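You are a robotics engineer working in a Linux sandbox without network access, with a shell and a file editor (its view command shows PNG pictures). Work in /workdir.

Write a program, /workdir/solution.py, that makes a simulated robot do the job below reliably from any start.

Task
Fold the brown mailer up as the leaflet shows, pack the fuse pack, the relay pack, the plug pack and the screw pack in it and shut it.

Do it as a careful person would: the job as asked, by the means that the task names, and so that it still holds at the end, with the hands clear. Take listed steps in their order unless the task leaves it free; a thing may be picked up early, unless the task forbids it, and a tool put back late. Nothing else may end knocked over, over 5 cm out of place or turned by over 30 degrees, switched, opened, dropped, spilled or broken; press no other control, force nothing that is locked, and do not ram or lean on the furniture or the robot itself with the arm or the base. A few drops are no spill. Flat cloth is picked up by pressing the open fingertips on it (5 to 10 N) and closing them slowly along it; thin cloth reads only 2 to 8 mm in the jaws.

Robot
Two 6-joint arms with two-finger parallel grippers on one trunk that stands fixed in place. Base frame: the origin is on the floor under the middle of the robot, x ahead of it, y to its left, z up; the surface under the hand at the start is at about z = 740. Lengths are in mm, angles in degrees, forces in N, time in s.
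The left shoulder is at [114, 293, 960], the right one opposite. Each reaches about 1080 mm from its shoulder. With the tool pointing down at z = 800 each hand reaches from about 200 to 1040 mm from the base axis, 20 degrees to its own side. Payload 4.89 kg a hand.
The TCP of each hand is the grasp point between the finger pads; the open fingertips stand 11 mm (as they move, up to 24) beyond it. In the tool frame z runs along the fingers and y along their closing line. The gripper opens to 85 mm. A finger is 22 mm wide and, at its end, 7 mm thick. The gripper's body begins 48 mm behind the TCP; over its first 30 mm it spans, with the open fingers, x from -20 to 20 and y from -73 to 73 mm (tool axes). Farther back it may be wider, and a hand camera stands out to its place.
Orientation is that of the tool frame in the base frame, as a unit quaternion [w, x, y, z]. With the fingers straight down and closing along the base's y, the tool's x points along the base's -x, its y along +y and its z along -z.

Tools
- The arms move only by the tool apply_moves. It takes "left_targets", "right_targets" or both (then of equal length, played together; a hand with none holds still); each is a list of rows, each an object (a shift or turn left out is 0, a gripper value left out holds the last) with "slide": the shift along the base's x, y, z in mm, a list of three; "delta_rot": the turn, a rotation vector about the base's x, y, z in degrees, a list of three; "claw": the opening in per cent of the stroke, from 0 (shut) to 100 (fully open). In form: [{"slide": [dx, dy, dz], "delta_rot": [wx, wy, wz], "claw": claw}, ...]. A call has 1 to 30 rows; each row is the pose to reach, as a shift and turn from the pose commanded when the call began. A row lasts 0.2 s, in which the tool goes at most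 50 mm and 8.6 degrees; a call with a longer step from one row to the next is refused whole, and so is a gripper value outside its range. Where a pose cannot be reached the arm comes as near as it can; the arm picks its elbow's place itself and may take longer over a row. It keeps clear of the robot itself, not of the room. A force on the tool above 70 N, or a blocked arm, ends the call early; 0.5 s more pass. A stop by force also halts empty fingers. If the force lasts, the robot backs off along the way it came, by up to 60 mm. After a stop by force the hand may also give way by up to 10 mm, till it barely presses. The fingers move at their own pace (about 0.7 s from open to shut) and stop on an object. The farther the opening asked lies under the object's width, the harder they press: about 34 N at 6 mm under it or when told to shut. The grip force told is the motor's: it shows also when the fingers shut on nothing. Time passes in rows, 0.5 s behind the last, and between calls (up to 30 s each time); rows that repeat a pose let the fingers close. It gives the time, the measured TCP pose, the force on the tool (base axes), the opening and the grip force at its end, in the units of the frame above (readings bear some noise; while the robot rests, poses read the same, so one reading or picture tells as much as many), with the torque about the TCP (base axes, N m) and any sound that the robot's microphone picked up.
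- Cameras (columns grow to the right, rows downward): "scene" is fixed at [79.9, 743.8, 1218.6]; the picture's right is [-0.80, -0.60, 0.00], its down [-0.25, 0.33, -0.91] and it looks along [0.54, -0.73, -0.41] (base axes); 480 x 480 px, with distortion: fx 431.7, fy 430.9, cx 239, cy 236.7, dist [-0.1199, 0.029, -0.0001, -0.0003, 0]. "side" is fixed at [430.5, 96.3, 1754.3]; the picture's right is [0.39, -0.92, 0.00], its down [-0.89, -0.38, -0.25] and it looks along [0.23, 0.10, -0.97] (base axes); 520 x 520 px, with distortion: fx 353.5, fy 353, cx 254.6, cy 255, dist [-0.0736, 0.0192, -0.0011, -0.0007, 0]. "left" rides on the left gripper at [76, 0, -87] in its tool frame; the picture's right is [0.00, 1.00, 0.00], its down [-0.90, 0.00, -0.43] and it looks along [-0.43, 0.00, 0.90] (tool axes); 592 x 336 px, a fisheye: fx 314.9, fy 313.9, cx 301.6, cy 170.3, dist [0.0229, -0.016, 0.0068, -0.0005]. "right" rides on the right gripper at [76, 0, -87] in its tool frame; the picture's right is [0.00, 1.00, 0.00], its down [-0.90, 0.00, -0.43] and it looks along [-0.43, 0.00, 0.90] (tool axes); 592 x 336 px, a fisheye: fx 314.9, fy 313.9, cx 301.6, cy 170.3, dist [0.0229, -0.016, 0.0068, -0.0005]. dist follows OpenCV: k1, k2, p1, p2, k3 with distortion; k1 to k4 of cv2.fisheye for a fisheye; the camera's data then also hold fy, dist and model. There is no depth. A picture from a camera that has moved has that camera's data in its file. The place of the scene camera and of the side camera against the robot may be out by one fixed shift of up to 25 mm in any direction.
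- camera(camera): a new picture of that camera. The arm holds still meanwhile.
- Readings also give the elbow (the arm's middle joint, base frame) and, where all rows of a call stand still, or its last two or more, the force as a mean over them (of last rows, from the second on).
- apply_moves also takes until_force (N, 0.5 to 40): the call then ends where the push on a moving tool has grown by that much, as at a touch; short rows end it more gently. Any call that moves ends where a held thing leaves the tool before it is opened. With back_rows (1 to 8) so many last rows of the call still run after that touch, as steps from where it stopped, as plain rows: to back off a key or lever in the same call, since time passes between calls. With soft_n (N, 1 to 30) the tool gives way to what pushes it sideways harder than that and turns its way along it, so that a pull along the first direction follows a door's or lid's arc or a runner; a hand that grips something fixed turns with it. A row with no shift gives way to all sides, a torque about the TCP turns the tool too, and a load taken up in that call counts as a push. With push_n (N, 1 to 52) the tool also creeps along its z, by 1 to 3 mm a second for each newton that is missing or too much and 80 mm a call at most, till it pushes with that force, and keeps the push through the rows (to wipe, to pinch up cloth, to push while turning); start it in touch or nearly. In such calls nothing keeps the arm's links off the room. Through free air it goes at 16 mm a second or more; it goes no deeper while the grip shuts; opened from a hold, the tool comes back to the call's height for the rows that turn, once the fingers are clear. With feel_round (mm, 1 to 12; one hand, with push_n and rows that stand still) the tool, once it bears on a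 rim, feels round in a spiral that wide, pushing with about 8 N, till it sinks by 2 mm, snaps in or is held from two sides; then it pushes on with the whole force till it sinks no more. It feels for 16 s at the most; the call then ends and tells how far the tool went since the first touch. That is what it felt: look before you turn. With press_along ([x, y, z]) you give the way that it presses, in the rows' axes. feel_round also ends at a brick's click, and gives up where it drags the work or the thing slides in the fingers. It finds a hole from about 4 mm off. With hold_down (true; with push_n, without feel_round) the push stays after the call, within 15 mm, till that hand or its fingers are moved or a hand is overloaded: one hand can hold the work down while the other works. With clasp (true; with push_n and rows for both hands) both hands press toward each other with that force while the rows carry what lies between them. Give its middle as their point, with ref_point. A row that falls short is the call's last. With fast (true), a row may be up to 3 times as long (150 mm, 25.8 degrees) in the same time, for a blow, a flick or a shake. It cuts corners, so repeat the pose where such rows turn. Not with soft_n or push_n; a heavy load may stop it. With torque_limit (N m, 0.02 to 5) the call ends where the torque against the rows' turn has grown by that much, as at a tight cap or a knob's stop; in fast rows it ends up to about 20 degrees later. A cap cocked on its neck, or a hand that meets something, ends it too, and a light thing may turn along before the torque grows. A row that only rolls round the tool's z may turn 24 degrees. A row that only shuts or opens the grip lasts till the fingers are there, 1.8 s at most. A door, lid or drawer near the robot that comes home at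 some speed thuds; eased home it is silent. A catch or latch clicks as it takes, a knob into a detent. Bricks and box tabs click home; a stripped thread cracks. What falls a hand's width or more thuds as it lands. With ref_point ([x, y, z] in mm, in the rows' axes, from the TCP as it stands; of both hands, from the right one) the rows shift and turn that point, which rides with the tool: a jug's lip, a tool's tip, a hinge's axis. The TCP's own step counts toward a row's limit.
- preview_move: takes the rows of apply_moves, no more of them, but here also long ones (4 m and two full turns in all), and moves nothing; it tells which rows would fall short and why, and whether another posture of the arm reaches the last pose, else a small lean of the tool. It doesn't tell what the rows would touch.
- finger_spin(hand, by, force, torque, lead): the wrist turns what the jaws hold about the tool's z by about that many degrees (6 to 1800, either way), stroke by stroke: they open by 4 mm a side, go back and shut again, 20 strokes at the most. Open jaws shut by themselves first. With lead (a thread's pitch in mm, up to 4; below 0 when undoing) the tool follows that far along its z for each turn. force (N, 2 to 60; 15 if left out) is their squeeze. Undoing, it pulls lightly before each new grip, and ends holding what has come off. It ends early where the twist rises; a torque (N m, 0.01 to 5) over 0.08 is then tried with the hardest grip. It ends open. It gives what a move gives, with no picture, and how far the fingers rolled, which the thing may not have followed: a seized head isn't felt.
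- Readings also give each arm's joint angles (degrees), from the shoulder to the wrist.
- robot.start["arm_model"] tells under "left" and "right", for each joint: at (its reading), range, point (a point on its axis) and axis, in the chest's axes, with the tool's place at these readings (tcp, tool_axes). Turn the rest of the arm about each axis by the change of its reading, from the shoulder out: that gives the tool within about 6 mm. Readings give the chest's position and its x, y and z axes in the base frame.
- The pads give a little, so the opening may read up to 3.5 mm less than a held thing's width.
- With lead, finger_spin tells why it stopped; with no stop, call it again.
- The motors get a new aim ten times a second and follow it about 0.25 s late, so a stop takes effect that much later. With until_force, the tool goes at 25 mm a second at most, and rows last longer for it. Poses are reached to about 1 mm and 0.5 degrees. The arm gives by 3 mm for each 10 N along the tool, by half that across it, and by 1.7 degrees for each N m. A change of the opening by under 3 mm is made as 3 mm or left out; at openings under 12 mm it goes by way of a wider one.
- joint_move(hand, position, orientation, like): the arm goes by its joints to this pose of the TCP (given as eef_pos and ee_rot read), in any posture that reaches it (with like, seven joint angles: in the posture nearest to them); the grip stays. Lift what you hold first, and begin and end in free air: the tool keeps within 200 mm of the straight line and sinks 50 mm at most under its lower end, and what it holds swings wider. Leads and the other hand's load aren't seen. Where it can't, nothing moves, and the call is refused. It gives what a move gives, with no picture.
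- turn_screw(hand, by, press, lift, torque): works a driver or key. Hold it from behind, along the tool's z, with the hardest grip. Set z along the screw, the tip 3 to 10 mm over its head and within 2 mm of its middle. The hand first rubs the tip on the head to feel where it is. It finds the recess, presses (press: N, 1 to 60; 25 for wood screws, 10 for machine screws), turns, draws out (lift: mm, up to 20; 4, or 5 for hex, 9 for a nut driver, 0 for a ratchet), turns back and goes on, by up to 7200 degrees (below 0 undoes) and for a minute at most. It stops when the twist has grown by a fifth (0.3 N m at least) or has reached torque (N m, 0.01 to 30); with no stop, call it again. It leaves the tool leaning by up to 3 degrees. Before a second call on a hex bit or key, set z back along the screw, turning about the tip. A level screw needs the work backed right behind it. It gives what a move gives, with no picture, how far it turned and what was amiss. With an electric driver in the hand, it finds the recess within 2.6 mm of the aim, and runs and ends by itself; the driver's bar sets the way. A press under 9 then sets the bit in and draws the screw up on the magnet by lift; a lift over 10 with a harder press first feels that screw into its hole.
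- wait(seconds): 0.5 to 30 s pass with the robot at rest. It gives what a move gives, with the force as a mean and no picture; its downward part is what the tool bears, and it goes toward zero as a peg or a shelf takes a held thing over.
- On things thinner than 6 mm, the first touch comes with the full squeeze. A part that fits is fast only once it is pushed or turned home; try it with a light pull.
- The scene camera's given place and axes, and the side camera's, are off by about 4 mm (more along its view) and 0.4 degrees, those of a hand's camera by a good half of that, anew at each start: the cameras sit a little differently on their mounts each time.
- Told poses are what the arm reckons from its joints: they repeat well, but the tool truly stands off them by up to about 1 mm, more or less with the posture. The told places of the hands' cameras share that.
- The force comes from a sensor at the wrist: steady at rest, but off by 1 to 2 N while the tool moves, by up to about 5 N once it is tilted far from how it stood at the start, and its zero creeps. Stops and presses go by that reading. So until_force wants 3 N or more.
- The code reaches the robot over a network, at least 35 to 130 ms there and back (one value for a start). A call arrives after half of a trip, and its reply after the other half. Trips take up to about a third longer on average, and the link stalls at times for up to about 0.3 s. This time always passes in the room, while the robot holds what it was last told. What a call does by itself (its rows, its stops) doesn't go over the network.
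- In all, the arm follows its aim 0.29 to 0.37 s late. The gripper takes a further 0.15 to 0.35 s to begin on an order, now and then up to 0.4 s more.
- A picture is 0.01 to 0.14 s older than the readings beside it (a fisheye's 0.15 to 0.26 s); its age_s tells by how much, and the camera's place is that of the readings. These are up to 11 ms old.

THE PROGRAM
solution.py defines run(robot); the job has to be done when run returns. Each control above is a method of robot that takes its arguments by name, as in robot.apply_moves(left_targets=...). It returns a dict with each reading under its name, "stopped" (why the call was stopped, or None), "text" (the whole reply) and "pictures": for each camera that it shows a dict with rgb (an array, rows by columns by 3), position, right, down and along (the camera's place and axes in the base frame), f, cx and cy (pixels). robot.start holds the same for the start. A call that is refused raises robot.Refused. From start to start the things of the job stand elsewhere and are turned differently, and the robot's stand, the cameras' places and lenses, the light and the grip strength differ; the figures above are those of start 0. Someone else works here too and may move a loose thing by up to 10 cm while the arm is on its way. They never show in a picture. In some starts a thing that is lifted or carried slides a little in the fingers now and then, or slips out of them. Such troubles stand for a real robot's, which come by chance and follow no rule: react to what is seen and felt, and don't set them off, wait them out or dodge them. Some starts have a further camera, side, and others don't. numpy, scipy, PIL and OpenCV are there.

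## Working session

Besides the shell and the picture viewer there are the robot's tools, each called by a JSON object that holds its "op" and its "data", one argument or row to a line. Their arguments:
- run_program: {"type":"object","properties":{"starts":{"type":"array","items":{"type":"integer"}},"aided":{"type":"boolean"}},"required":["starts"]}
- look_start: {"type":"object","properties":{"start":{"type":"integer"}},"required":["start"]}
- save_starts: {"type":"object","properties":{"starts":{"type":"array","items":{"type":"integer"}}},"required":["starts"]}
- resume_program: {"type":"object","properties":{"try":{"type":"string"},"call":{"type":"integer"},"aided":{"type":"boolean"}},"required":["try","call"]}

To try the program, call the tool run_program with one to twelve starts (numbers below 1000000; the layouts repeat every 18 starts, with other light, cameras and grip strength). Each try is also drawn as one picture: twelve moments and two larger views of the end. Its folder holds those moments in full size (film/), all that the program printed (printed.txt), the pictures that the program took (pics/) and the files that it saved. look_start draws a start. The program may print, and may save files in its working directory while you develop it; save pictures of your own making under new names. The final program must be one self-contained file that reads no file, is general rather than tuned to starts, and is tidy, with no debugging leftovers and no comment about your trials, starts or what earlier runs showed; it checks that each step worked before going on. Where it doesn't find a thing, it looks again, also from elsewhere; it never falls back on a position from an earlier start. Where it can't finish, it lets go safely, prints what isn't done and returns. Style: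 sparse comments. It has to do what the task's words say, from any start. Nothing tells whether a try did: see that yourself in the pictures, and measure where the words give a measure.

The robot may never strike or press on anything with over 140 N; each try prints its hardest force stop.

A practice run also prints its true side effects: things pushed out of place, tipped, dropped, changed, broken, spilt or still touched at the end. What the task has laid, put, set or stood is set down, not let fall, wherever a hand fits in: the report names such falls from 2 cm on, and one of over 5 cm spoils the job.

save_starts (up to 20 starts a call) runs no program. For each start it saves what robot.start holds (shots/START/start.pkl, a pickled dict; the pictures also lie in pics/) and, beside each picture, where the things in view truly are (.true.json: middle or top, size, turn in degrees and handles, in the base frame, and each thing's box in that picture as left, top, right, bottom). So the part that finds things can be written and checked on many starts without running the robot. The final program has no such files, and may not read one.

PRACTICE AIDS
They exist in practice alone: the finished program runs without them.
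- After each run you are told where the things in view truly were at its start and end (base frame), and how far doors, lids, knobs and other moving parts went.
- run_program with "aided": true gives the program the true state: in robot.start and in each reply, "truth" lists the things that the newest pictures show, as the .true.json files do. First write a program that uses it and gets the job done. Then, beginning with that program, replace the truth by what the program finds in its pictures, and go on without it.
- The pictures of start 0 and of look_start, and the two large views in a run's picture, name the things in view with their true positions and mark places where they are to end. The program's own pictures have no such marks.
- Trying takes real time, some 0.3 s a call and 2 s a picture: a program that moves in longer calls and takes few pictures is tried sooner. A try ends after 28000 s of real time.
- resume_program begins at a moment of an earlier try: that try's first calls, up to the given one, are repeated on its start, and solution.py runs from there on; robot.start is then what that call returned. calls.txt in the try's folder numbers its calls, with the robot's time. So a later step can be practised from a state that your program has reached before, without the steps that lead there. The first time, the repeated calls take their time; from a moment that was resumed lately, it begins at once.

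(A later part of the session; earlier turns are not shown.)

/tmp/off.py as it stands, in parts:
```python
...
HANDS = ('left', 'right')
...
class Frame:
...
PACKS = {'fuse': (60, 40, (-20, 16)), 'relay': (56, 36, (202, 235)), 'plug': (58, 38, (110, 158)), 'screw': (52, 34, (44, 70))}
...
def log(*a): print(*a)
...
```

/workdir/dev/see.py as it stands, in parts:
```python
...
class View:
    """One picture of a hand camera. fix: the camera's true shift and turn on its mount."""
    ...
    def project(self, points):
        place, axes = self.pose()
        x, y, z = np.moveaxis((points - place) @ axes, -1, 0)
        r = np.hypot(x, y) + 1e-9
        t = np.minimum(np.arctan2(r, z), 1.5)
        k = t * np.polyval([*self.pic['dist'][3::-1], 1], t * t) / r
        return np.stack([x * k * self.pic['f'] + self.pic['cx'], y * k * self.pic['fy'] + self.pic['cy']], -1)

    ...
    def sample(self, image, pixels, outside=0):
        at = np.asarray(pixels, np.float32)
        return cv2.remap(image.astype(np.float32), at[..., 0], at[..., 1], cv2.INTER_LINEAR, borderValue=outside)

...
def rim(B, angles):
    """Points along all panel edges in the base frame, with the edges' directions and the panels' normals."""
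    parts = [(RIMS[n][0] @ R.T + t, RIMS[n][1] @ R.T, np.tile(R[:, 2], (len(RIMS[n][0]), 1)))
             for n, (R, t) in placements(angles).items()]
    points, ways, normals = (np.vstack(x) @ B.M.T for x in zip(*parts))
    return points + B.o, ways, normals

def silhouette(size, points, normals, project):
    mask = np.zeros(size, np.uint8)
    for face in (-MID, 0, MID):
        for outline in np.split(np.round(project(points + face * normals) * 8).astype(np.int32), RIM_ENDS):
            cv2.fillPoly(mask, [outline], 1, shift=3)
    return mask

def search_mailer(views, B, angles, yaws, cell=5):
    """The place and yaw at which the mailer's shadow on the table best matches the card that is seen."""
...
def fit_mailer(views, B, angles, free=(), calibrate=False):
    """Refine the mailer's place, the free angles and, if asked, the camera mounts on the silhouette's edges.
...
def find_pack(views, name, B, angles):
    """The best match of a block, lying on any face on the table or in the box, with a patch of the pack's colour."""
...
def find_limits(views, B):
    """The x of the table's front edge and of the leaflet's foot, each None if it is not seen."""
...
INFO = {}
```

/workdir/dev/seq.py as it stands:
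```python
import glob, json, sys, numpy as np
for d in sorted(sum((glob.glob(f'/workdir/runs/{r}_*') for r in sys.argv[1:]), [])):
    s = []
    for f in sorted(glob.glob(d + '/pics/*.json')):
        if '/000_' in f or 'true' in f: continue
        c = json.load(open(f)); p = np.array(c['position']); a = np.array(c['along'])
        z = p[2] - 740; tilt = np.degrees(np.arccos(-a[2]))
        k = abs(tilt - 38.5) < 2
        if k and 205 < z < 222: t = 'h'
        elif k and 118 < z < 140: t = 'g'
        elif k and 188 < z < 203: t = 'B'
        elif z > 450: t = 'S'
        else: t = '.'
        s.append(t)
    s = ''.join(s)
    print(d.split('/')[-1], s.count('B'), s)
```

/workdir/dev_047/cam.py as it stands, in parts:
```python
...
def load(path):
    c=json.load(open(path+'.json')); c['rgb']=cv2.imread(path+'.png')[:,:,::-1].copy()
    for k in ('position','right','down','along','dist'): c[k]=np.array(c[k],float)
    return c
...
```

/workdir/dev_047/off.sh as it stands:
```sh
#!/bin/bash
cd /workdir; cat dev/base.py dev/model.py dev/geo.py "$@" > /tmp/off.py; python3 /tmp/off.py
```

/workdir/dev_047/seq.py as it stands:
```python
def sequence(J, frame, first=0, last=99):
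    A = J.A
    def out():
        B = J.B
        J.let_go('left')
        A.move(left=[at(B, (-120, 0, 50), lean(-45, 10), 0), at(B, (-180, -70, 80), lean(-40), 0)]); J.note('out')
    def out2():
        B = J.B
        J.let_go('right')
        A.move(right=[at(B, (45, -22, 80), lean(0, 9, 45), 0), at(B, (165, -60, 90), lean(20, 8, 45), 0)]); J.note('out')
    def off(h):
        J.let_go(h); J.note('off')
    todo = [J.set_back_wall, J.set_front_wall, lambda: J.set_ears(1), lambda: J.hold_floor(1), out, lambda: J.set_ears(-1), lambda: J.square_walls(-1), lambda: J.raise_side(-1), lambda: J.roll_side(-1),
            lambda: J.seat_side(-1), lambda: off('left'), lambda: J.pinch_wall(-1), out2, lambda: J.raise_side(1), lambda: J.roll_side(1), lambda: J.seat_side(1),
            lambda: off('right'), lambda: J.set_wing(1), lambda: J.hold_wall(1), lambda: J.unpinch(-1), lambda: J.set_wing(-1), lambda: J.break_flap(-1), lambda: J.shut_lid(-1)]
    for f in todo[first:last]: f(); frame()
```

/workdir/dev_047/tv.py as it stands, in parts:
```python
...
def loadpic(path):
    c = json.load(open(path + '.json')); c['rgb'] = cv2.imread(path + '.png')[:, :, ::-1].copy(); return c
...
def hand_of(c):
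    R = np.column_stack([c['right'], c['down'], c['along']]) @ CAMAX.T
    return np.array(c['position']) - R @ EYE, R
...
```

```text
truly, at the start (base frame, mm): brown mailer middle [672.0, -105.0, 741.0], turned -101.0 degrees; fuse pack middle [725.0, 246.0, 748.0], turned 56.0 degrees; brown mailer inside top [676.0, -106.0, 743.0], turned -101.0 degrees; relay pack middle [617.0, 216.0, 748.0], turned -22.0 degrees; plug pack middle [683.0, -497.0, 748.0], turned -88.0 degrees; screw pack middle [924.0, -302.0, 748.0], turned -106.0 degrees; brown mailer left inner wall middle [709.0, 79.0, 741.0], turned to 0.0 degrees (shut 90.0, open 0.0); brown mailer right inner wall middle [635.0, -289.0, 741.0], turned to 0.0 degrees (shut 90.0, open 0.0); brown mailer left wall top middle [703.0, 48.0, 741.0], turned to 0.0 degrees (shut 90.0, open 0.0); brown mailer left front ear middle [614.0, 23.0, 741.0], turned to -0.0 degrees (shut 90.0, open 0.0); brown mailer right wall top middle [641.0, -258.0, 741.0], turned to 0.0 degrees (shut 90.0, open 0.0); brown mailer left outer wall middle [696.0, 15.0, 741.0], turned to -0.0 degrees (shut 90.0, open 0.0); brown mailer right outer wall middle [648.0, -226.0, 741.0], turned to -0.0 degrees (shut 90.0, open 0.0); brown mailer right back ear middle [730.0, -233.0, 741.0], turned to 0.0 degrees (shut 90.0, open 0.0); brown mailer right front ear middle [569.0, -200.0, 741.0], turned to -0.0 degrees (shut 90.0, open 0.0); brown mailer left back ear middle [775.0, -10.0, 741.0], turned to 0.0 degrees (shut 90.0, open 0.0)
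truly, at the end (base frame, mm): brown mailer middle [624.0, 0.0, 741.0], turned -86.0 degrees; fuse pack middle [623.0, 30.0, 751.0], turned 4.0 degrees; brown mailer inside top [628.0, 1.0, 743.0], turned -86.0 degrees; relay pack middle [624.0, 29.0, 768.0], turned 5.0 degrees; plug pack middle [628.0, -29.0, 751.0], turned 4.0 degrees; screw pack middle [627.0, -29.0, 768.0], turned -175.0 degrees; brown mailer left wall top middle [618.0, 90.0, 800.0], turned to 92.9 degrees (shut 90.0, open 0.0); brown mailer right wall top middle [631.0, -90.0, 800.0], turned to 93.8 degrees (shut 90.0, open 0.0); brown mailer right front ear middle [600.0, -92.0, 770.0], turned to 89.5 degrees (shut 90.0, open 0.0); brown mailer left outer wall middle [617.0, 94.0, 771.0], turned to 89.5 degrees (shut 90.0, open 0.0); brown mailer left front ear middle [587.0, 88.0, 770.0], turned to 89.5 degrees (shut 90.0, open 0.0); brown mailer right outer wall middle [631.0, -93.0, 771.0], turned to 89.5 degrees (shut 90.0, open 0.0); brown mailer left lid wing middle [618.0, 82.0, 778.0], turned to 90.2 degrees (shut 90.0, open 0.0); brown mailer left inner wall middle [618.0, 87.0, 771.0], turned to 86.4 degrees (shut 90.0, open 0.0); brown mailer right lid wing middle [630.0, -81.0, 778.0], turned to 90.0 degrees (shut 90.0, open 0.0); brown mailer right inner wall middle [631.0, -86.0, 771.0], turned to 85.5 degrees (shut 90.0, open 0.0)
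truly, parts that move: brown mailer left inner wall turns from 90 (shut) to 0 (open) degrees: 0 at the start, 0 to 110 on the way, 86.4 at the end; brown mailer right inner wall turns from 90 (shut) to 0 (open) degrees: 0 at the start, 0 to 110.5 on the way, 85.5 at the end; brown mailer left wall top turns from 90 (shut) to 0 (open) degrees: 0 at the start, -0.8 to 99.2 on the way, 92.9 at the end; brown mailer left front ear turns from 90 (shut) to 0 (open) degrees: -0 at the start, -72.9 to 141.9 on the way, 89.5 at the end; brown mailer right wall top turns from 90 (shut) to 0 (open) degrees: 0 at the start, 0 to 99.4 on the way, 93.8 at the end; brown mailer left outer wall turns from 90 (shut) to 0 (open) degrees: -0 at the start, -0 to 90.5 on the way, 89.5 at the end; brown mailer right outer wall turns from 90 (shut) to 0 (open) degrees: -0 at the start, -0 to 90.4 on the way, 89.5 at the end; brown mailer right back ear turns from 90 (shut) to 0 (open) degrees: 0 at the start, -75.8 to 145 on the way, 89.5 at the end
The mailer is folded, packed and shut.

start 500004: the program ran to its end; ended at 28 s after 25 calls; force stops 0; side effects: none; picture: runs/069_start500004/film.png
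truly, at the start (base frame, mm): brown mailer middle [673.0, 165.0, 741.0], turned -158.0 degrees; fuse pack middle [730.0, 402.0, 748.0], turned -20.0 degrees; brown mailer inside top [675.0, 161.0, 743.0], turned -158.0 degrees; relay pack middle [647.0, 435.0, 748.0], turned 19.0 degrees; plug pack middle [577.0, -141.0, 748.0], turned -113.0 degrees; screw pack middle [529.0, -40.0, 748.0], turned 171.0 degrees; brown mailer right lid wing middle [640.0, -28.0, 741.0], turned to 0.0 degrees (shut 90.0, open 0.0); brown mailer right back ear middle [599.0, 46.0, 741.0], turned to 0.0 degrees (shut 90.0, open 0.0); brown mailer right inner wall middle [499.0, 94.0, 741.0], turned to 0.0 degrees (shut 90.0, open 0.0); brown mailer right wall top middle [529.0, 106.0, 741.0], turned to 0.0 degrees (shut 90.0, open 0.0); brown mailer right outer wall middle [559.0, 118.0, 741.0], turned to -0.0 degrees (shut 90.0, open 0.0); brown mailer lid middle [736.0, 11.0, 741.0], turned to -0.0 degrees (shut 90.0, open 0.0); brown mailer back wall middle [705.0, 87.0, 741.0], turned to -0.0 degrees (shut 90.0, open 0.0); brown mailer tuck flap middle [765.0, -61.0, 741.0], turned to -0.0 degrees (shut 90.0, open 0.0); brown mailer right front ear middle [537.0, 198.0, 741.0], turned to -0.0 degrees (shut 90.0, open 0.0); brown mailer front wall middle [642.0, 242.0, 741.0], turned to 0.0 degrees (shut 90.0, open 0.0)
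truly, at the end (base frame, mm): brown mailer middle [673.0, 165.0, 741.0], turned -158.0 degrees; fuse pack middle [730.0, 402.0, 748.0], turned -20.0 degrees; brown mailer inside top [675.0, 161.0, 743.0], turned -158.0 degrees; relay pack middle [647.0, 435.0, 748.0], turned 19.0 degrees; plug pack middle [577.0, -141.0, 748.0], turned -113.0 degrees; screw pack middle [529.0, -40.0, 748.0], turned 171.0 degrees; brown mailer front wall middle [642.0, 242.0, 741.0], turned to 0.0 degrees (shut 90.0, open 0.0); brown mailer right front ear middle [537.0, 198.0, 741.0], turned to -0.0 degrees (shut 90.0, open 0.0); brown mailer left front ear middle [748.0, 284.0, 741.0], turned to -0.0 degrees (shut 90.0, open 0.0); brown mailer right outer wall middle [559.0, 118.0, 741.0], turned to -0.0 degrees (shut 90.0, open 0.0); brown mailer right wall top middle [529.0, 106.0, 741.0], turned to 0.0 degrees (shut 90.0, open 0.0); brown mailer right inner wall middle [499.0, 94.0, 741.0], turned to 0.0 degrees (shut 90.0, open 0.0); brown mailer left outer wall middle [787.0, 211.0, 741.0], turned to -0.0 degrees (shut 90.0, open 0.0); brown mailer left wall top middle [818.0, 223.0, 741.0], turned to 0.0 degrees (shut 90.0, open 0.0); brown mailer back wall middle [705.0, 87.0, 741.0], turned to -0.0 degrees (shut 90.0, open 0.0); brown mailer right back ear middle [599.0, 46.0, 741.0], turned to 0.0 degrees (shut 90.0, open 0.0)
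truly, parts that move: brown mailer right lid wing turns from 90 (shut) to 0 (open) degrees: 0 at the start, 0 to 0 on the way, 0 at the end; brown mailer right back ear turns from 90 (shut) to 0 (open) degrees: 0 at the start, 0 to 0 on the way, 0 at the end; brown mailer right inner wall turns from 90 (shut) to 0 (open) degrees: 0 at the start, 0 to 0 on the way, 0 at the end; brown mailer right wall top turns from 90 (shut) to 0 (open) degrees: 0 at the start, 0 to 0 on the way, 0 at the end; brown mailer right outer wall turns from 90 (shut) to 0 (open) degrees: -0 at the start, -0 to -0 on the way, -0 at the end; brown mailer lid turns from 90 (shut) to 0 (open) degrees: -0 at the start, -0 to -0 on the way, -0 at the end; brown mailer back wall turns from 90 (shut) to 0 (open) degrees: -0 at the start, -0 to -0 on the way, -0 at the end; brown mailer tuck flap turns from 90 (shut) to 0 (open) degrees: -0 at the start, -0 to -0 on the way, -0 at the end
Stopped: the blank, a pack, the leaflet or the edge of the table was not found. Not done: find the things, break the back crease, raise the back wall, raise the front wall, fold the right ears in, fold the left ears in, raise the left side, roll the left side in, raise the right side, roll the right side in, pack the fuse pack, pack the relay pack, pack the plug pack, pack the screw pack, fold the right wing in, fold the left wing in, bend the tuck flap, shut the lid

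start 765433: the program ran to its end; ended at 818 s after 408 calls; force stops 0; side effects: none; picture: runs/069_start765433/film.png
truly, at the start (base frame, mm): brown mailer middle [616.0, 5.0, 741.0], turned -178.0 degrees; fuse pack middle [524.0, 243.0, 748.0], turned -22.0 degrees; brown mailer inside top [616.0, 1.0, 743.0], turned -178.0 degrees; relay pack middle [605.0, 209.0, 748.0], turned -85.0 degrees; plug pack middle [595.0, -318.0, 748.0], turned 100.0 degrees; screw pack middle [591.0, -455.0, 748.0], turned -178.0 degrees; brown mailer right front ear middle [500.0, 84.0, 741.0], turned to -0.0 degrees (shut 90.0, open 0.0); brown mailer front wall middle [614.0, 88.0, 741.0], turned to 0.0 degrees (shut 90.0, open 0.0); brown mailer tuck flap middle [623.0, -239.0, 741.0], turned to -0.0 degrees (shut 90.0, open 0.0); brown mailer right lid wing middle [517.0, -164.0, 741.0], turned to 0.0 degrees (shut 90.0, open 0.0); brown mailer lid middle [621.0, -161.0, 741.0], turned to -0.0 degrees (shut 90.0, open 0.0); brown mailer right outer wall middle [493.0, 1.0, 741.0], turned to -0.0 degrees (shut 90.0, open 0.0); brown mailer right wall top middle [460.0, 0.0, 741.0], turned to 0.0 degrees (shut 90.0, open 0.0); brown mailer right inner wall middle [428.0, -1.0, 741.0], turned to 0.0 degrees (shut 90.0, open 0.0); brown mailer back wall middle [618.0, -79.0, 741.0], turned to -0.0 degrees (shut 90.0, open 0.0); brown mailer right back ear middle [505.0, -81.0, 741.0], turned to 0.0 degrees (shut 90.0, open 0.0)
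truly, at the end (base frame, mm): brown mailer middle [590.0, 3.0, 741.0], turned -87.0 degrees; fuse pack middle [589.0, 32.0, 751.0], turned 3.0 degrees; brown mailer inside top [594.0, 3.0, 743.0], turned -87.0 degrees; relay pack middle [588.0, 33.0, 768.0], turned 3.0 degrees; plug pack middle [592.0, -25.0, 751.0], turned -177.0 degrees; screw pack middle [592.0, -25.0, 768.0], turned -177.0 degrees; brown mailer left wall top middle [585.0, 93.0, 800.0], turned to 92.8 degrees (shut 90.0, open 0.0); brown mailer right wall top middle [594.0, -87.0, 800.0], turned to 93.1 degrees (shut 90.0, open 0.0); brown mailer left outer wall middle [585.0, 96.0, 771.0], turned to 89.5 degrees (shut 90.0, open 0.0); brown mailer left front ear middle [554.0, 91.0, 770.0], turned to 89.5 degrees (shut 90.0, open 0.0); brown mailer left lid wing middle [586.0, 85.0, 777.0], turned to 89.8 degrees (shut 90.0, open 0.0); brown mailer left inner wall middle [585.0, 89.0, 771.0], turned to 86.5 degrees (shut 90.0, open 0.0); brown mailer right outer wall middle [594.0, -90.0, 771.0], turned to 89.5 degrees (shut 90.0, open 0.0); brown mailer right front ear middle [564.0, -89.0, 770.0], turned to 89.5 degrees (shut 90.0, open 0.0); brown mailer left back ear middle [615.0, 94.0, 769.0], turned to 89.5 degrees (shut 90.0, open 0.0); brown mailer right lid wing middle [594.0, -79.0, 777.0], turned to 90.7 degrees (shut 90.0, open 0.0)
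truly, parts that move: brown mailer right front ear turns from 90 (shut) to 0 (open) degrees: -0 at the start, -71.2 to 141.6 on the way, 89.5 at the end; brown mailer front wall turns from 90 (shut) to 0 (open) degrees: 0 at the start, 0 to 158.8 on the way, 89.3 at the end; brown mailer tuck flap turns from 90 (shut) to 0 (open) degrees: -0 at the start, -0.3 to 122.9 on the way, 89 at the end; brown mailer right lid wing turns from 90 (shut) to 0 (open) degrees: 0 at the start, 0 to 153.6 on the way, 90.7 at the end; brown mailer lid turns from 90 (shut) to 0 (open) degrees: -0 at the start, -2.3 to 90.6 on the way, 90.6 at the end; brown mailer right outer wall turns from 90 (shut) to 0 (open) degrees: -0 at the start, -0 to 90.4 on the way, 89.5 at the end; brown mailer right wall top turns from 90 (shut) to 0 (open) degrees: 0 at the start, 0 to 98.3 on the way, 93.1 at the end; brown mailer right inner wall turns from 90 (shut) to 0 (open) degrees: 0 at the start, 0 to 109.6 on the way, 86.2 at the end
The mailer is folded, packed and shut.

start 999999: the program ran to its end; ended at 761 s after 396 calls; force stops 0; side effects: none; picture: runs/069_start999999/film.png
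truly, at the start (base frame, mm): brown mailer middle [563.0, 103.0, 741.0], turned -113.0 degrees; fuse pack middle [601.0, 422.0, 748.0], turned 176.0 degrees; brown mailer inside top [566.0, 102.0, 743.0], turned -113.0 degrees; relay pack middle [730.0, 314.0, 748.0], turned 90.0 degrees; plug pack middle [602.0, -226.0, 748.0], turned -131.0 degrees; screw pack middle [627.0, -142.0, 748.0], turned 125.0 degrees; brown mailer left front ear middle [531.0, 240.0, 741.0], turned to -0.0 degrees (shut 90.0, open 0.0); brown mailer left inner wall middle [635.0, 277.0, 741.0], turned to 0.0 degrees (shut 90.0, open 0.0); brown mailer left wall top middle [623.0, 247.0, 741.0], turned to 0.0 degrees (shut 90.0, open 0.0); brown mailer left outer wall middle [610.0, 217.0, 741.0], turned to -0.0 degrees (shut 90.0, open 0.0); brown mailer left back ear middle [682.0, 177.0, 741.0], turned to 0.0 degrees (shut 90.0, open 0.0); brown mailer front wall middle [486.0, 135.0, 741.0], turned to 0.0 degrees (shut 90.0, open 0.0); brown mailer right lid wing middle [676.0, -56.0, 741.0], turned to 0.0 degrees (shut 90.0, open 0.0); brown mailer right back ear middle [595.0, -33.0, 741.0], turned to 0.0 degrees (shut 90.0, open 0.0); brown mailer right inner wall middle [490.0, -70.0, 741.0], turned to 0.0 degrees (shut 90.0, open 0.0); brown mailer right wall top middle [503.0, -40.0, 741.0], turned to 0.0 degrees (shut 90.0, open 0.0)
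truly, at the end (base frame, mm): brown mailer middle [590.0, 0.0, 741.0], turned -87.0 degrees; fuse pack middle [589.0, 28.0, 751.0], turned -177.0 degrees; brown mailer inside top [594.0, 0.0, 743.0], turned -87.0 degrees; relay pack middle [590.0, 29.0, 768.0], turned -177.0 degrees; plug pack middle [593.0, -29.0, 751.0], turned -177.0 degrees; screw pack middle [593.0, -29.0, 768.0], turned -177.0 degrees; brown mailer left wall top middle [585.0, 90.0, 800.0], turned to 93.2 degrees (shut 90.0, open 0.0); brown mailer right wall top middle [595.0, -90.0, 800.0], turned to 93.6 degrees (shut 90.0, open 0.0); brown mailer left outer wall middle [585.0, 93.0, 771.0], turned to 89.5 degrees (shut 90.0, open 0.0); brown mailer right outer wall middle [595.0, -94.0, 771.0], turned to 89.5 degrees (shut 90.0, open 0.0); brown mailer right front ear middle [565.0, -92.0, 770.0], turned to 89.5 degrees (shut 90.0, open 0.0); brown mailer left front ear middle [554.0, 88.0, 770.0], turned to 89.5 degrees (shut 90.0, open 0.0); brown mailer left lid wing middle [586.0, 82.0, 778.0], turned to 89.8 degrees (shut 90.0, open 0.0); brown mailer left inner wall middle [585.0, 86.0, 771.0], turned to 86.1 degrees (shut 90.0, open 0.0); brown mailer right lid wing middle [595.0, -82.0, 778.0], turned to 90.2 degrees (shut 90.0, open 0.0); brown mailer left back ear middle [615.0, 91.0, 769.0], turned to 89.5 degrees (shut 90.0, open 0.0)
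truly, parts that move: brown mailer left front ear turns from 90 (shut) to 0 (open) degrees: -0 at the start, -72.4 to 142.8 on the way, 89.5 at the end; brown mailer left inner wall turns from 90 (shut) to 0 (open) degrees: 0 at the start, 0 to 109.9 on the way, 86.1 at the end; brown mailer left wall top turns from 90 (shut) to 0 (open) degrees: 0 at the start, -0.8 to 99.3 on the way, 93.2 at the end; brown mailer left outer wall turns from 90 (shut) to 0 (open) degrees: -0 at the start, -0 to 90.5 on the way, 89.5 at the end; brown mailer left back ear turns from 90 (shut) to 0 (open) degrees: 0 at the start, -75.9 to 146.3 on the way, 89.5 at the end; brown mailer front wall turns from 90 (shut) to 0 (open) degrees: 0 at the start, 0 to 159.2 on the way, 89.2 at the end; brown mailer right lid wing turns from 90 (shut) to 0 (open) degrees: 0 at the start, 0 to 153.3 on the way, 90.2 at the end; brown mailer right back ear turns from 90 (shut) to 0 (open) degrees: 0 at the start, -75.9 to 145.6 on the way, 89.5 at the end
The mailer is folded, packed and shut.
```

```bash
cd /workdir && python3 dev/seq.py 069; python3 - <<'EOF'
import glob
from PIL import Image, ImageDraw
ps = [p for p in sorted(glob.glob('runs/069_start500004/pics/*.png')) if '/000_' not in p]
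W,H=444,252
im = Image.new('RGB',(W*4,H*3))
for i,p in enumerate(ps[:12]):
    t=Image.open(p).resize((W,H)); ImageDraw.Draw(t).text((2,2),p.split('/')[-1],fill='yellow'); im.paste(t,((i%4)*W,(i//4)*H))
im.save('dev/b.png')
EOF
cat dev/tv.py | head -40; grep -n "def loadpic" -A12 dev/geo.py; grep -n "def hand_of" -A8 dev/*.py | head -12
```

```text
069_start1001 4 SSSS..hghghg...........................hg.B.hg.B.hg.B.hg.B..............
069_start10011 4 SSSS..hg.......................hg.B.hg.B.hg.B.hg.B..............
069_start123460 4 SSSS..hghg...........................hg.B.hg.B.hg.B.hg.B..............
069_start23457 4 SSSS..hg.......................hg.B.hghg.B.hg.B.hg.B..............
069_start2376 4 SSSS..hgSSSS..hghg.......................hg.B.hg.B.hg.B.hg.B..............
069_start345679 4 SSSS..hghg.......................hg.B.hg.B.hg.B.hg.B..............
069_start48893 4 SSSS..hghg.......................hg.B.hg.B.hg.B.hg.B..............
069_start500004 0 SSSS......SS
069_start5558 4 SSSS..hgSSSS..hghg.......................hg.B.hg.B.hg.B.hg.B..............
069_start765433 4 SSSS..hghgSSSS..hg.......................hg.B.hg.B.hg.B.hg.B..............
069_start77778 4 SSSS..hghg.......................hg.B.hgSSSS..hg.B.hg.B.hg.B..............
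069_start999999 4 SSSS..hghghg.......................hg.B.hg.B.hg.B.hg.B..............
import json, glob, time
def loadpic(path):
    c = json.load(open(path + '.json')); c['rgb'] = cv2.imread(path + '.png')[:, :, ::-1].copy(); return c
CAMAX = np.array([[0, 1, 0], [-.9026, 0, -.4305], [-.4305, 0, .9026]]).T
def hand_of(c):
    R = np.column_stack([c['right'], c['down'], c['along']]) @ CAMAX.T
    return np.array(c['position']) - R @ EYE, R
def things(n):
    T = {}
    for f in glob.glob(f'/workdir/shots/{n}/pics/*.true.json'):
        for t in json.load(open(f))['things']: T[t['name']] = t
    return T
def survey_views(n, fix):
    out = []
    for f in sorted(glob.glob(f'/workdir/runs/036_start{n}/pics/*_[lr]*.png'))[2:]:
        c = loadpic(f[:-4]); h = f[:-4].split('_')[-1]
        out.append(View(c, h, {h: (*hand_of(c), 85)}, fix[h]))
    return out
def draw(v, B, angles, sc=1):
    im = cv2.resize(v.rgb.astype(np.uint8)[:, :, ::-1].copy(), None, fx=sc, fy=sc)
    im[cv2.resize((~v.seen).astype(np.uint8), None, fx=sc, fy=sc) > 0] //= 2
    for p in v.project(rim(B, angles)[0]): cv2.circle(im, tuple(((p + .5) * sc - .5).round().astype(int)), 0, (255, 0, 0), -1)
    i, face, across, at, _ = edge_matches(v, B, angles, 3)
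    for p in at: cv2.circle(im, tuple(((p + .5) * sc - .5).round().astype(int)), 1, (0, 0, 255), -1)
    return im
dev/tv.py:5:def hand_of(c):
dev/tv.py-6-    R = np.column_stack([c['right'], c['down'], c['along']]) @ CAMAX.T
dev/tv.py-7-    return np.array(c['position']) - R @ EYE, R
dev/tv.py-8-def things(n):
dev/tv.py-9-    T = {}
dev/tv.py-10-    for f in glob.glob(f'/workdir/shots/{n}/pics/*.true.json'):
dev/tv.py-11-        for t in json.load(open(f))['things']: T[t['name']] = t
dev/tv.py-12-    return T
dev/tv.py-13-def survey_views(n, fix):
```

View /workdir/dev/b.png

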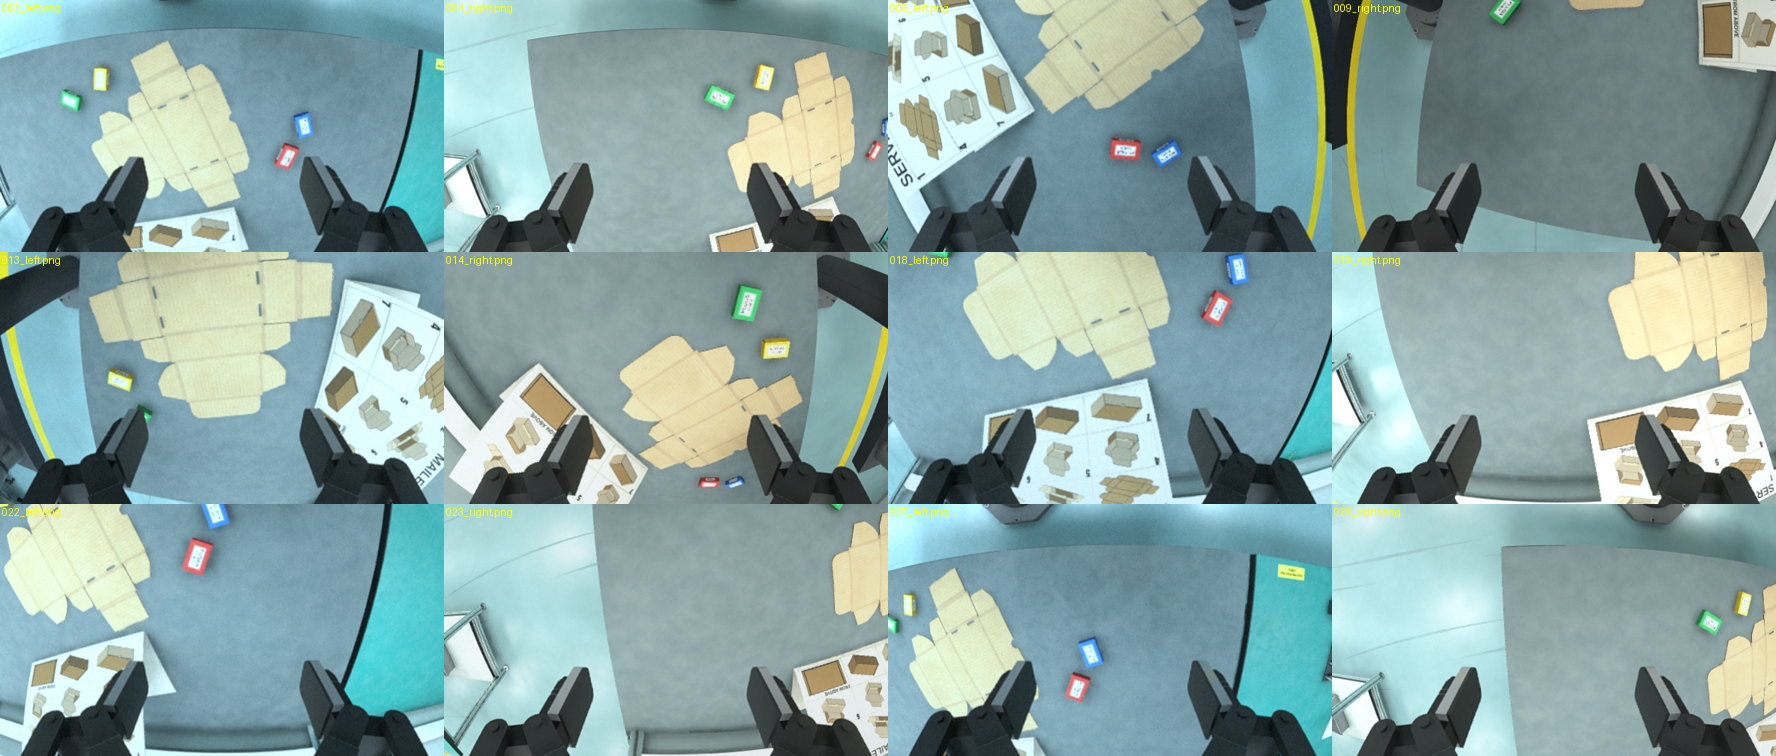

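```bash
cd /workdir && cat > dev/o12.py <<'EOF'
import sys
def load_views(d, n, gain=None, first=0):
    fix = {h: np.zeros(6) for h in HANDS}; out = []
    for f in [f for f in sorted(glob.glob(d + '/pics/*.png')) if '/000_' not in f][first:first + n]:
        c = loadpic(f[:-4]); h = f[:-4].split('_')[-1]
        if gain: c['rgb'] = gain(c['rgb'], h)
        out.append(View(c, h, {h: (*hand_of(c), 85)}, fix[h]))
    return out
def survey(views):
    B0 = Frame((650, 0, 740), -90)
    B = search_mailer(views, B0, {}, range(-180, 180, 5))
    B, found, share, spread = fit_mailer(views, B, {}, calibrate=True)
    packs = {n: find_pack(views, n, B, {}) for n in PACKS}
    return B, share, spread, packs, find_limits(views, B)
EOF
cat > /tmp/x.py <<'EOF'
for n in (6, 12):
    views = load_views('/workdir/runs/069_start500004', n)
    B, share, spread, packs, lim = survey(views)
    print(B.o.round(), round(B.yaw), round(share, 2), round(spread, 2), {k: p and (p.place.round(), round(p.miss, 1)) for k, p in packs.items()}, lim, INFO['feet'], INFO['strength'].max())
for v in views:
    pts, _, nor = rim(B, {}); m = silhouette(v.size, pts, nor, v.project) > 0
    t = v.seen & ~m
    c = m & v.seen
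    print(v.hand, 'card', np.median(v.rgb[c], 0).round() if c.any() else 0, 'hue', np.percentile(v.hue[c], [10, 50, 90]).round() if c.any() else 0, 'warm', np.median(v.warm[c]).round(3) if c.any() else 0, 'table', np.median(v.rgb[t], 0).round())
EOF
dev/off.sh dev/paths.py dev/see.py dev/tv.py dev/o12.py /tmp/x.py
```

```text
[673. 164. 740.] -158 0.57 0.56 {'fuse': (array([729., 401., 748.]), np.float64(1.2)), 'relay': (array([647., 433., 748.]), np.float64(1.2)), 'plug': (array([ 576., -140.,  748.]), np.float64(1.0)), 'screw': (array([529., -39., 748.]), np.float64(1.1))} (np.int64(428), np.int64(892)) [np.int64(896), np.int64(892), np.int64(964), np.int64(896), np.int64(968), np.int64(896)] 2.8059823513031006
[673. 165. 740.] -158 0.52 0.49 {'fuse': (array([729., 401., 748.]), np.float64(1.2)), 'relay': (array([647., 434., 748.]), np.float64(1.1)), 'plug': (array([ 577., -140.,  748.]), np.float64(1.0)), 'screw': (array([529., -39., 748.]), np.float64(1.1))} (np.int64(428), np.int64(892)) [np.int64(896), np.int64(892), np.int64(964), np.int64(896), np.int64(968), np.int64(896), np.int64(896), np.int64(972), np.int64(896), np.int64(896), np.int64(924)] 2.8140645027160645
left card [222. 235. 201.] hue [ 74.  84. 101.] warm 0.029 table [119. 161. 174.]
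right card [241. 228. 180.] hue [44. 48. 52.] warm 0.088 table [148. 173. 174.]
left card [199. 204. 170.] hue [66. 70. 76.] warm 0.046 table [110. 147. 156.]
right card [189. 173. 133.] hue [42. 42. 60.] warm 0.108 table [106. 126. 126.]
left card [216. 226. 189.] hue [69. 76. 86.] warm 0.039 table [131. 170. 182.]
right card [229. 217. 171.] hue [44. 48. 52.] warm 0.088 table [135. 158. 158.]
left card [218. 232. 199.] hue [75. 86. 99.] warm 0.027 table [127. 165. 178.]
right card [250. 237. 188.] hue [44. 48. 53.] warm 0.087 table [157. 180. 181.]
left card [231. 246. 211.] hue [ 76.  86. 100.] warm 0.027 table [124. 169. 184.]
right card [231. 221. 176.] hue [46. 49. 53.] warm 0.082 table [148. 171. 172.]
left card [225. 238. 202.] hue [74. 83. 98.] warm 0.031 table [113. 160. 174.]
right card [237. 226. 180.] hue [46. 49. 52.] warm 0.082 table [151. 177. 177.]
```

```bash
cd /workdir && cat > /tmp/x.py <<'EOF'
import re
rows = []
for d in sorted(glob.glob('/workdir/runs/06[12789]_*')):
    n = int(d.split('start')[1])
    views = load_views(d, 2)
    B = search_mailer(views, Frame((650, 0, 740), -90), {}, range(-180, 180, 10))
    for v in views:
        pts, _, nor = rim(B, {}); m = silhouette(v.size, pts, nor, v.project)
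        grid = np.stack([*np.meshgrid(np.arange(500, 820, 5), np.arange(-450, 450, 5)), np.full((180, 64), 740)], -1)
        px = v.project(grid)
        ok = v.sample(v.seen & (cv2.dilate(m, np.ones((25, 25), np.uint8)) == 0), px) > .9
        t = np.median(v.sample(v.rgb, px)[ok], 0)
        c = (cv2.erode(m, np.ones((15, 15), np.uint8)) > 0) & v.seen
        c = np.median(v.rgb[c], 0) if c.any() else t * np.nan
        rows.append((n, v.hand == 'right', *t, *c))
np.save('/tmp/rows.npy', rows)
r = np.array(rows); t, c = r[:, 2:5], r[:, 5:8]
f = lambda a: np.nanpercentile(a, [0, 5, 25, 50, 75, 95, 100]).round(2)
print('table r/g', f(t[:, 0] / t[:, 1]), 'b/g', f(t[:, 2] / t[:, 1]), 'g', f(t[:, 1]))
print('card r/g', f(c[:, 0] / c[:, 1]), 'b/g', f(c[:, 2] / c[:, 1]), 'r', f(c[:, 0]))
q = c / t
print('ratio r/g', f(q[:, 0] / q[:, 1]), 'b/g', f(q[:, 2] / q[:, 1]), 'g', f(q[:, 1]))
EOF
dev/off.sh dev/paths.py dev/see.py dev/tv.py dev/o12.py /tmp/x.py; ls shots | wc -l; cat dev/mock.py | head -50
```

```text
table r/g [0.8 0.8 0.9 0.9 0.9 0.9 0.9] b/g [0.9 1.  1.  1.  1.  1.1 1.1] g [105.  121.3 131.5 140.5 150.4 163.4 177.1]
card r/g [0.9 1.1 1.1 1.1 1.1 1.2 1.2] b/g [0.7 0.7 0.8 0.8 0.8 0.8 0.8] r [155.  190.  208.2 219.9 234.6 252.4 254.6]
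ratio r/g [1.2 1.2 1.3 1.3 1.3 1.3 1.3] b/g [0.8 0.8 0.8 0.8 0.8 0.8 0.8] g [1.3 1.3 1.4 1.4 1.4 1.5 1.5]
18
import sys
def m2q(R):
    q = Rotation.from_matrix(R).as_quat(); return [q[3], q[0], q[1], q[2]]
class Mock:
    def __init__(s, n=3):
        s.start = pickle.load(open(f'/workdir/shots/{n}/start.pkl', 'rb')); s.st = dict(s.start); s.path = []; s.qs = {}; s.t = 0
        s.cmd = {h: [np.array(s.st[h + '_eef_pos']), Rotation.from_quat(np.roll(s.st[h + '_ee_rot'], -1)).as_matrix(), 85.2] for h in HANDS}
    def reply(s, stopped=None):
        r = dict(s.st, stopped=stopped, text='', t=s.t)
        for h, (p, R, g) in s.cmd.items():
            r[h + '_eef_pos'] = list(p); r[h + '_ee_rot'] = m2q(R); r[h + '_finger_gap'] = g
        return r
    def apply_moves(s, left_targets=None, right_targets=None, **kw):
        base = {h: list(v) for h, v in s.cmd.items()}
        rows = dict(left=left_targets, right=right_targets); n = len(left_targets or right_targets)
        if 'until_force' in kw: n = max(1, int(n * .6))
        for i in range(n):
            for h in HANDS:
                if rows[h]:
                    w = rows[h][i]
                    s.cmd[h] = [base[h][0] + w['slide'], turned(w['delta_rot']) @ base[h][1], w['claw'] * .852 if 'claw' in w else s.cmd[h][2]]
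            s.path.append({h: tuple(v) for h, v in s.cmd.items()})
        s.t += .2 * n + .7
        return s.reply('touch' if 'until_force' in kw else None)
    def wait(s, seconds): s.t += seconds; return s.reply()
    def flush(s, tag, B, ang=None, lim=8, skip=(), quiet=False):
        el = {h: 999 for h in HANDS}; q5 = {h: [] for h in HANDS}; q7 = {h: [] for h in HANDS}; q6 = {h: [] for h in HANDS}; aa = g = 999; low = 999; cl = {}; err = 0; prev = getattr(s, 'prev', None); em = 0; far = 0
        for k, w in enumerate(s.path):
            key = [np.r_[w[h][0], w[h][1].ravel()].round(2).tolist() for h in HANDS]
            if key == prev: continue
            out = []
            for i, h in enumerate(HANDS):
                s.qs[h], e = ik(h, w[h][0], w[h][1], s.qs.get(h)); q = s.qs[h]; err = max(err, e); out.append(arm(h, q))
                el[h] = min(el[h], q[3]); em = max(em, q[3]); q5[h].append(q[4]); q6[h].append(q[5]); q7[h].append(q[6]); low = min(low, (out[-1][:, 2] - out[-1][:, 3]).min() - 740)
                far = max(far, (out[-1][:, 0] + out[-1][:, 3]).max() - B.o[0])
                if ang is not None and (prev is None or key[i] != prev[i]):
                    for n, v in clear(B, w[h], ang, lim).items():
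                        n = h[0] + '.' + n.replace('+', '').replace('-', '')
                        if not any(re.search(x, n) for x in skip): cl[n] = min(cl.get(n, 99), v)
            prev = key
            aa = min(aa, (np.linalg.norm(out[0][:, None, :3] - out[1][None, :, :3], axis=-1) - out[0][:, None, 3] - out[1][None, :, 3]).min())
            if np.linalg.norm(w['left'][0] - w['right'][0]) < 260 and k % 2 == 0: g = min(g, gg(B, w['left'], w['right'])[0])
        s.prev = prev
        rng = lambda v: f'{min(v):.0f}..{max(v):.0f}' if v else ''
        if s.path and quiet:
            w = [f'el {min(el.values()):.0f}'] * bool(min(el.values()) < 25) + [f'em {em:.0f}'] * bool(em > 140) + [f'aa {aa:.0f}'] * bool(aa < 30) + [f'gg {g}'] * bool(g < 15) + [f'low {low:.0f}'] * bool(low < 25) + [f'ERR {err:.0f}'] * bool(err > .5) + [f"far {far:.0f}"] * bool(far > 270)
            w += [f'q7 {rng(q7[h])}' for h in HANDS if q7[h] and np.abs(q7[h]).max() > 165] + [f'q5 {rng(q5[h])}' for h in HANDS if q5[h] and (max(q5[h]) > 235 or min(q5[h]) < 20)] + [f'q6 {rng(q6[h])}' for h in HANDS if q6[h] and (max(q6[h]) > 165 or min(q6[h]) < 15)]
            if w or cl: print(f'{s.t:.0f}s {tag}:', *w, fmt(cl))
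        elif s.path: print(f"{s.t:.0f}s {tag}: el {el['left']:.0f}/{el['right']:.0f}<{em:.0f} q5 {rng(q5['left'])}/{rng(q5['right'])} q6 {rng(q6['left'])}/{rng(q6['right'])} q7 {rng(q7['left'])}/{rng(q7['right'])} aa {aa:.0f} gg {g} low {low:.0f}", f'ERR {err:.0f}' if err > .5 else '', fmt(cl))
        s.path = []
```

{"op": "save_starts", "data": {
  "starts": [200,201,202,203,204,205,206,207,208,209,210,211,212,213,214,215,216,217,218,219]
}}

```text
shots/200: start.pkl, pics/000_scene.true.json, pics/000_right.true.json, pics/000_left.true.json, pics/000_side.true.json
shots/201: start.pkl, pics/000_scene.true.json, pics/000_right.true.json, pics/000_left.true.json, pics/000_side.true.json
shots/202: start.pkl, pics/000_scene.true.json, pics/000_right.true.json, pics/000_left.true.json, pics/000_side.true.json
shots/203: start.pkl, pics/000_scene.true.json, pics/000_right.true.json, pics/000_left.true.json, pics/000_side.true.json
shots/204: start.pkl, pics/000_scene.true.json, pics/000_right.true.json, pics/000_left.true.json, pics/000_side.true.json
shots/205: start.pkl, pics/000_scene.true.json, pics/000_right.true.json, pics/000_left.true.json, pics/000_side.true.json
shots/206: start.pkl, pics/000_scene.true.json, pics/000_right.true.json, pics/000_left.true.json, pics/000_side.true.json
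shots/207: start.pkl, pics/000_scene.true.json, pics/000_right.true.json, pics/000_left.true.json, pics/000_side.true.json
shots/208: start.pkl, pics/000_scene.true.json, pics/000_right.true.json, pics/000_left.true.json, pics/000_side.true.json
shots/209: start.pkl, pics/000_scene.true.json, pics/000_right.true.json, pics/000_left.true.json, pics/000_side.true.json
shots/210: start.pkl, pics/000_scene.true.json, pics/000_right.true.json, pics/000_left.true.json, pics/000_side.true.json
shots/211: start.pkl, pics/000_scene.true.json, pics/000_right.true.json, pics/000_left.true.json, pics/000_side.true.json
shots/212: start.pkl, pics/000_scene.true.json, pics/000_right.true.json, pics/000_left.true.json, pics/000_side.true.json
shots/213: start.pkl, pics/000_scene.true.json, pics/000_right.true.json, pics/000_left.true.json, pics/000_side.true.json
shots/214: start.pkl, pics/000_scene.true.json, pics/000_right.true.json, pics/000_left.true.json, pics/000_side.true.json
shots/215: start.pkl, pics/000_scene.true.json, pics/000_right.true.json, pics/000_left.true.json, pics/000_side.true.json
shots/216: start.pkl, pics/000_scene.true.json, pics/000_right.true.json, pics/000_left.true.json, pics/000_side.true.json
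shots/217: start.pkl, pics/000_scene.true.json, pics/000_right.true.json, pics/000_left.true.json, pics/000_side.true.json
shots/218: start.pkl, pics/000_scene.true.json, pics/000_right.true.json, pics/000_left.true.json, pics/000_side.true.json
shots/219: start.pkl, pics/000_scene.true.json, pics/000_right.true.json, pics/000_left.true.json, pics/000_side.true.json
```

```bash
cd /workdir && cat > /tmp/x.py <<'EOF'
np.set_printoptions(precision=3, suppress=True)
r = np.load('/tmp/rows.npy'); t, c = r[:, 2:5], r[:, 5:8]
f = lambda a: np.nanpercentile(a, [0, 5, 25, 50, 75, 95, 100]).round(3)
print('table r/g', f(t[:, 0] / t[:, 1]), 'b/g', f(t[:, 2] / t[:, 1]), 'g', f(t[:, 1]))
print('card r/g', f(c[:, 0] / c[:, 1]), 'b/g', f(c[:, 2] / c[:, 1]), 'r', f(c[:, 0]))
q = c / t
print('ratio r/g', f(q[:, 0] / q[:, 1]), 'b/g', f(q[:, 2] / q[:, 1]), 'g', f(q[:, 1]))
print('sd', np.std(np.log(t[:, 0] / t[:, 1])), np.std(np.log(t[:, 2] / t[:, 1])), np.std(np.log(t[:, 0] / t[:, 2])), np.std(np.log(t[:, 1])))
o = np.argsort(t[:, 0] / t[:, 2])
for k in [*o[:5], *o[-5:]]: print(r[k].round())
for n in range(200, 220):
    s = ''
    for h in HANDS:
        c = loadpic(f'/workdir/shots/{n}/pics/000_{h}')
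        v = View(c, h, {h: (*hand_of(c), 85)}, np.zeros(6))
        grid = np.stack([*np.meshgrid(np.arange(480, 820, 5), np.arange(-450, 550, 5)), np.full((200, 68), 740)], -1)
        px = v.project(grid); ok = (v.sample(v.seen, px) > .9) & ~(v.sample(v.card, px) > .1)
        t = np.median(v.sample(v.rgb, px)[ok], 0)
        s += f' {h} {t[0] / t[1]:.2f} {t[2] / t[1]:.2f} {t[1]:.0f}'
    print(n, s)
EOF
dev/off.sh dev/paths.py dev/see.py dev/tv.py dev/o12.py /tmp/x.py
```

```text
table r/g [0.767 0.835 0.866 0.88  0.896 0.924 0.952] b/g [0.933 0.963 0.98  0.999 1.017 1.049 1.09 ] g [105.032 121.343 131.476 140.504 150.437 163.377 177.054]
card r/g [0.943 1.049 1.094 1.12  1.142 1.169 1.201] b/g [0.713 0.737 0.751 0.767 0.779 0.807 0.854] r [154.971 190.019 208.201 219.897 234.634 252.4   254.613]
ratio r/g [1.194 1.219 1.261 1.278 1.287 1.295 1.317] b/g [0.755 0.761 0.764 0.766 0.767 0.787 0.792] g [1.307 1.344 1.378 1.402 1.422 1.46  1.521]
sd 0.03539828314334009 0.026521061957857608 0.056181046805571316 0.1000018528220447
[500004.      0.    136.    177.    193.    223.    236.    202.]
[121.   1. 100. 130. 137. 190. 187. 151.]
[ 69.   0.  97. 122. 129. 179. 174. 141.]
[108.   0. 108. 130. 137. 196. 182. 147.]
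[999999.      1.     89.    106.    112.    155.    143.    114.]
[113.   0. 141. 151. 147. 251. 212. 159.]
[109.   0. 127. 139. 133. 225. 197. 145.]
[117.   0. 126. 135. 132. 207. 177. 132.]
[2376.    0.  104.  115.  108.  181.  159.  114.]
[109.   1. 127. 133. 124. 223. 185. 132.]
200  left 1.00 0.93 141 right 0.88 0.98 180
201  left 0.90 0.95 135 right 0.91 0.94 137
202  left 0.92 0.99 129 right 0.92 0.98 144
203  left 0.85 1.05 128 right 0.87 0.99 140
204  left 0.90 0.95 118 right 0.86 0.98 128
205  left 0.88 0.97 115 right 0.85 1.00 137
206  left 0.84 1.03 160 right 0.90 0.94 195
207  left 0.89 0.99 152 right 0.87 1.00 141
208  left 0.87 1.02 140 right 0.87 1.02 127
209  left 0.86 1.01 149 right 0.87 0.99 149
210  left 0.95 0.96 138 right 0.88 0.98 145
211  left 0.87 1.02 143 right 0.84 1.05 153
212  left 0.91 1.00 148 right 0.88 1.00 145
213  left 0.89 1.01 159 right 0.90 1.01 159
214  left 0.89 0.99 146 right 0.89 0.99 163
215  left 0.87 0.98 172 right 0.90 0.96 125
216  left 0.93 0.97 133 right 0.88 1.02 138
217  left 0.89 0.99 140 right 0.91 0.99 167
218  left 0.88 1.02 129 right 0.87 1.01 143
219  left 0.88 1.02 151 right 0.90 1.01 161
```

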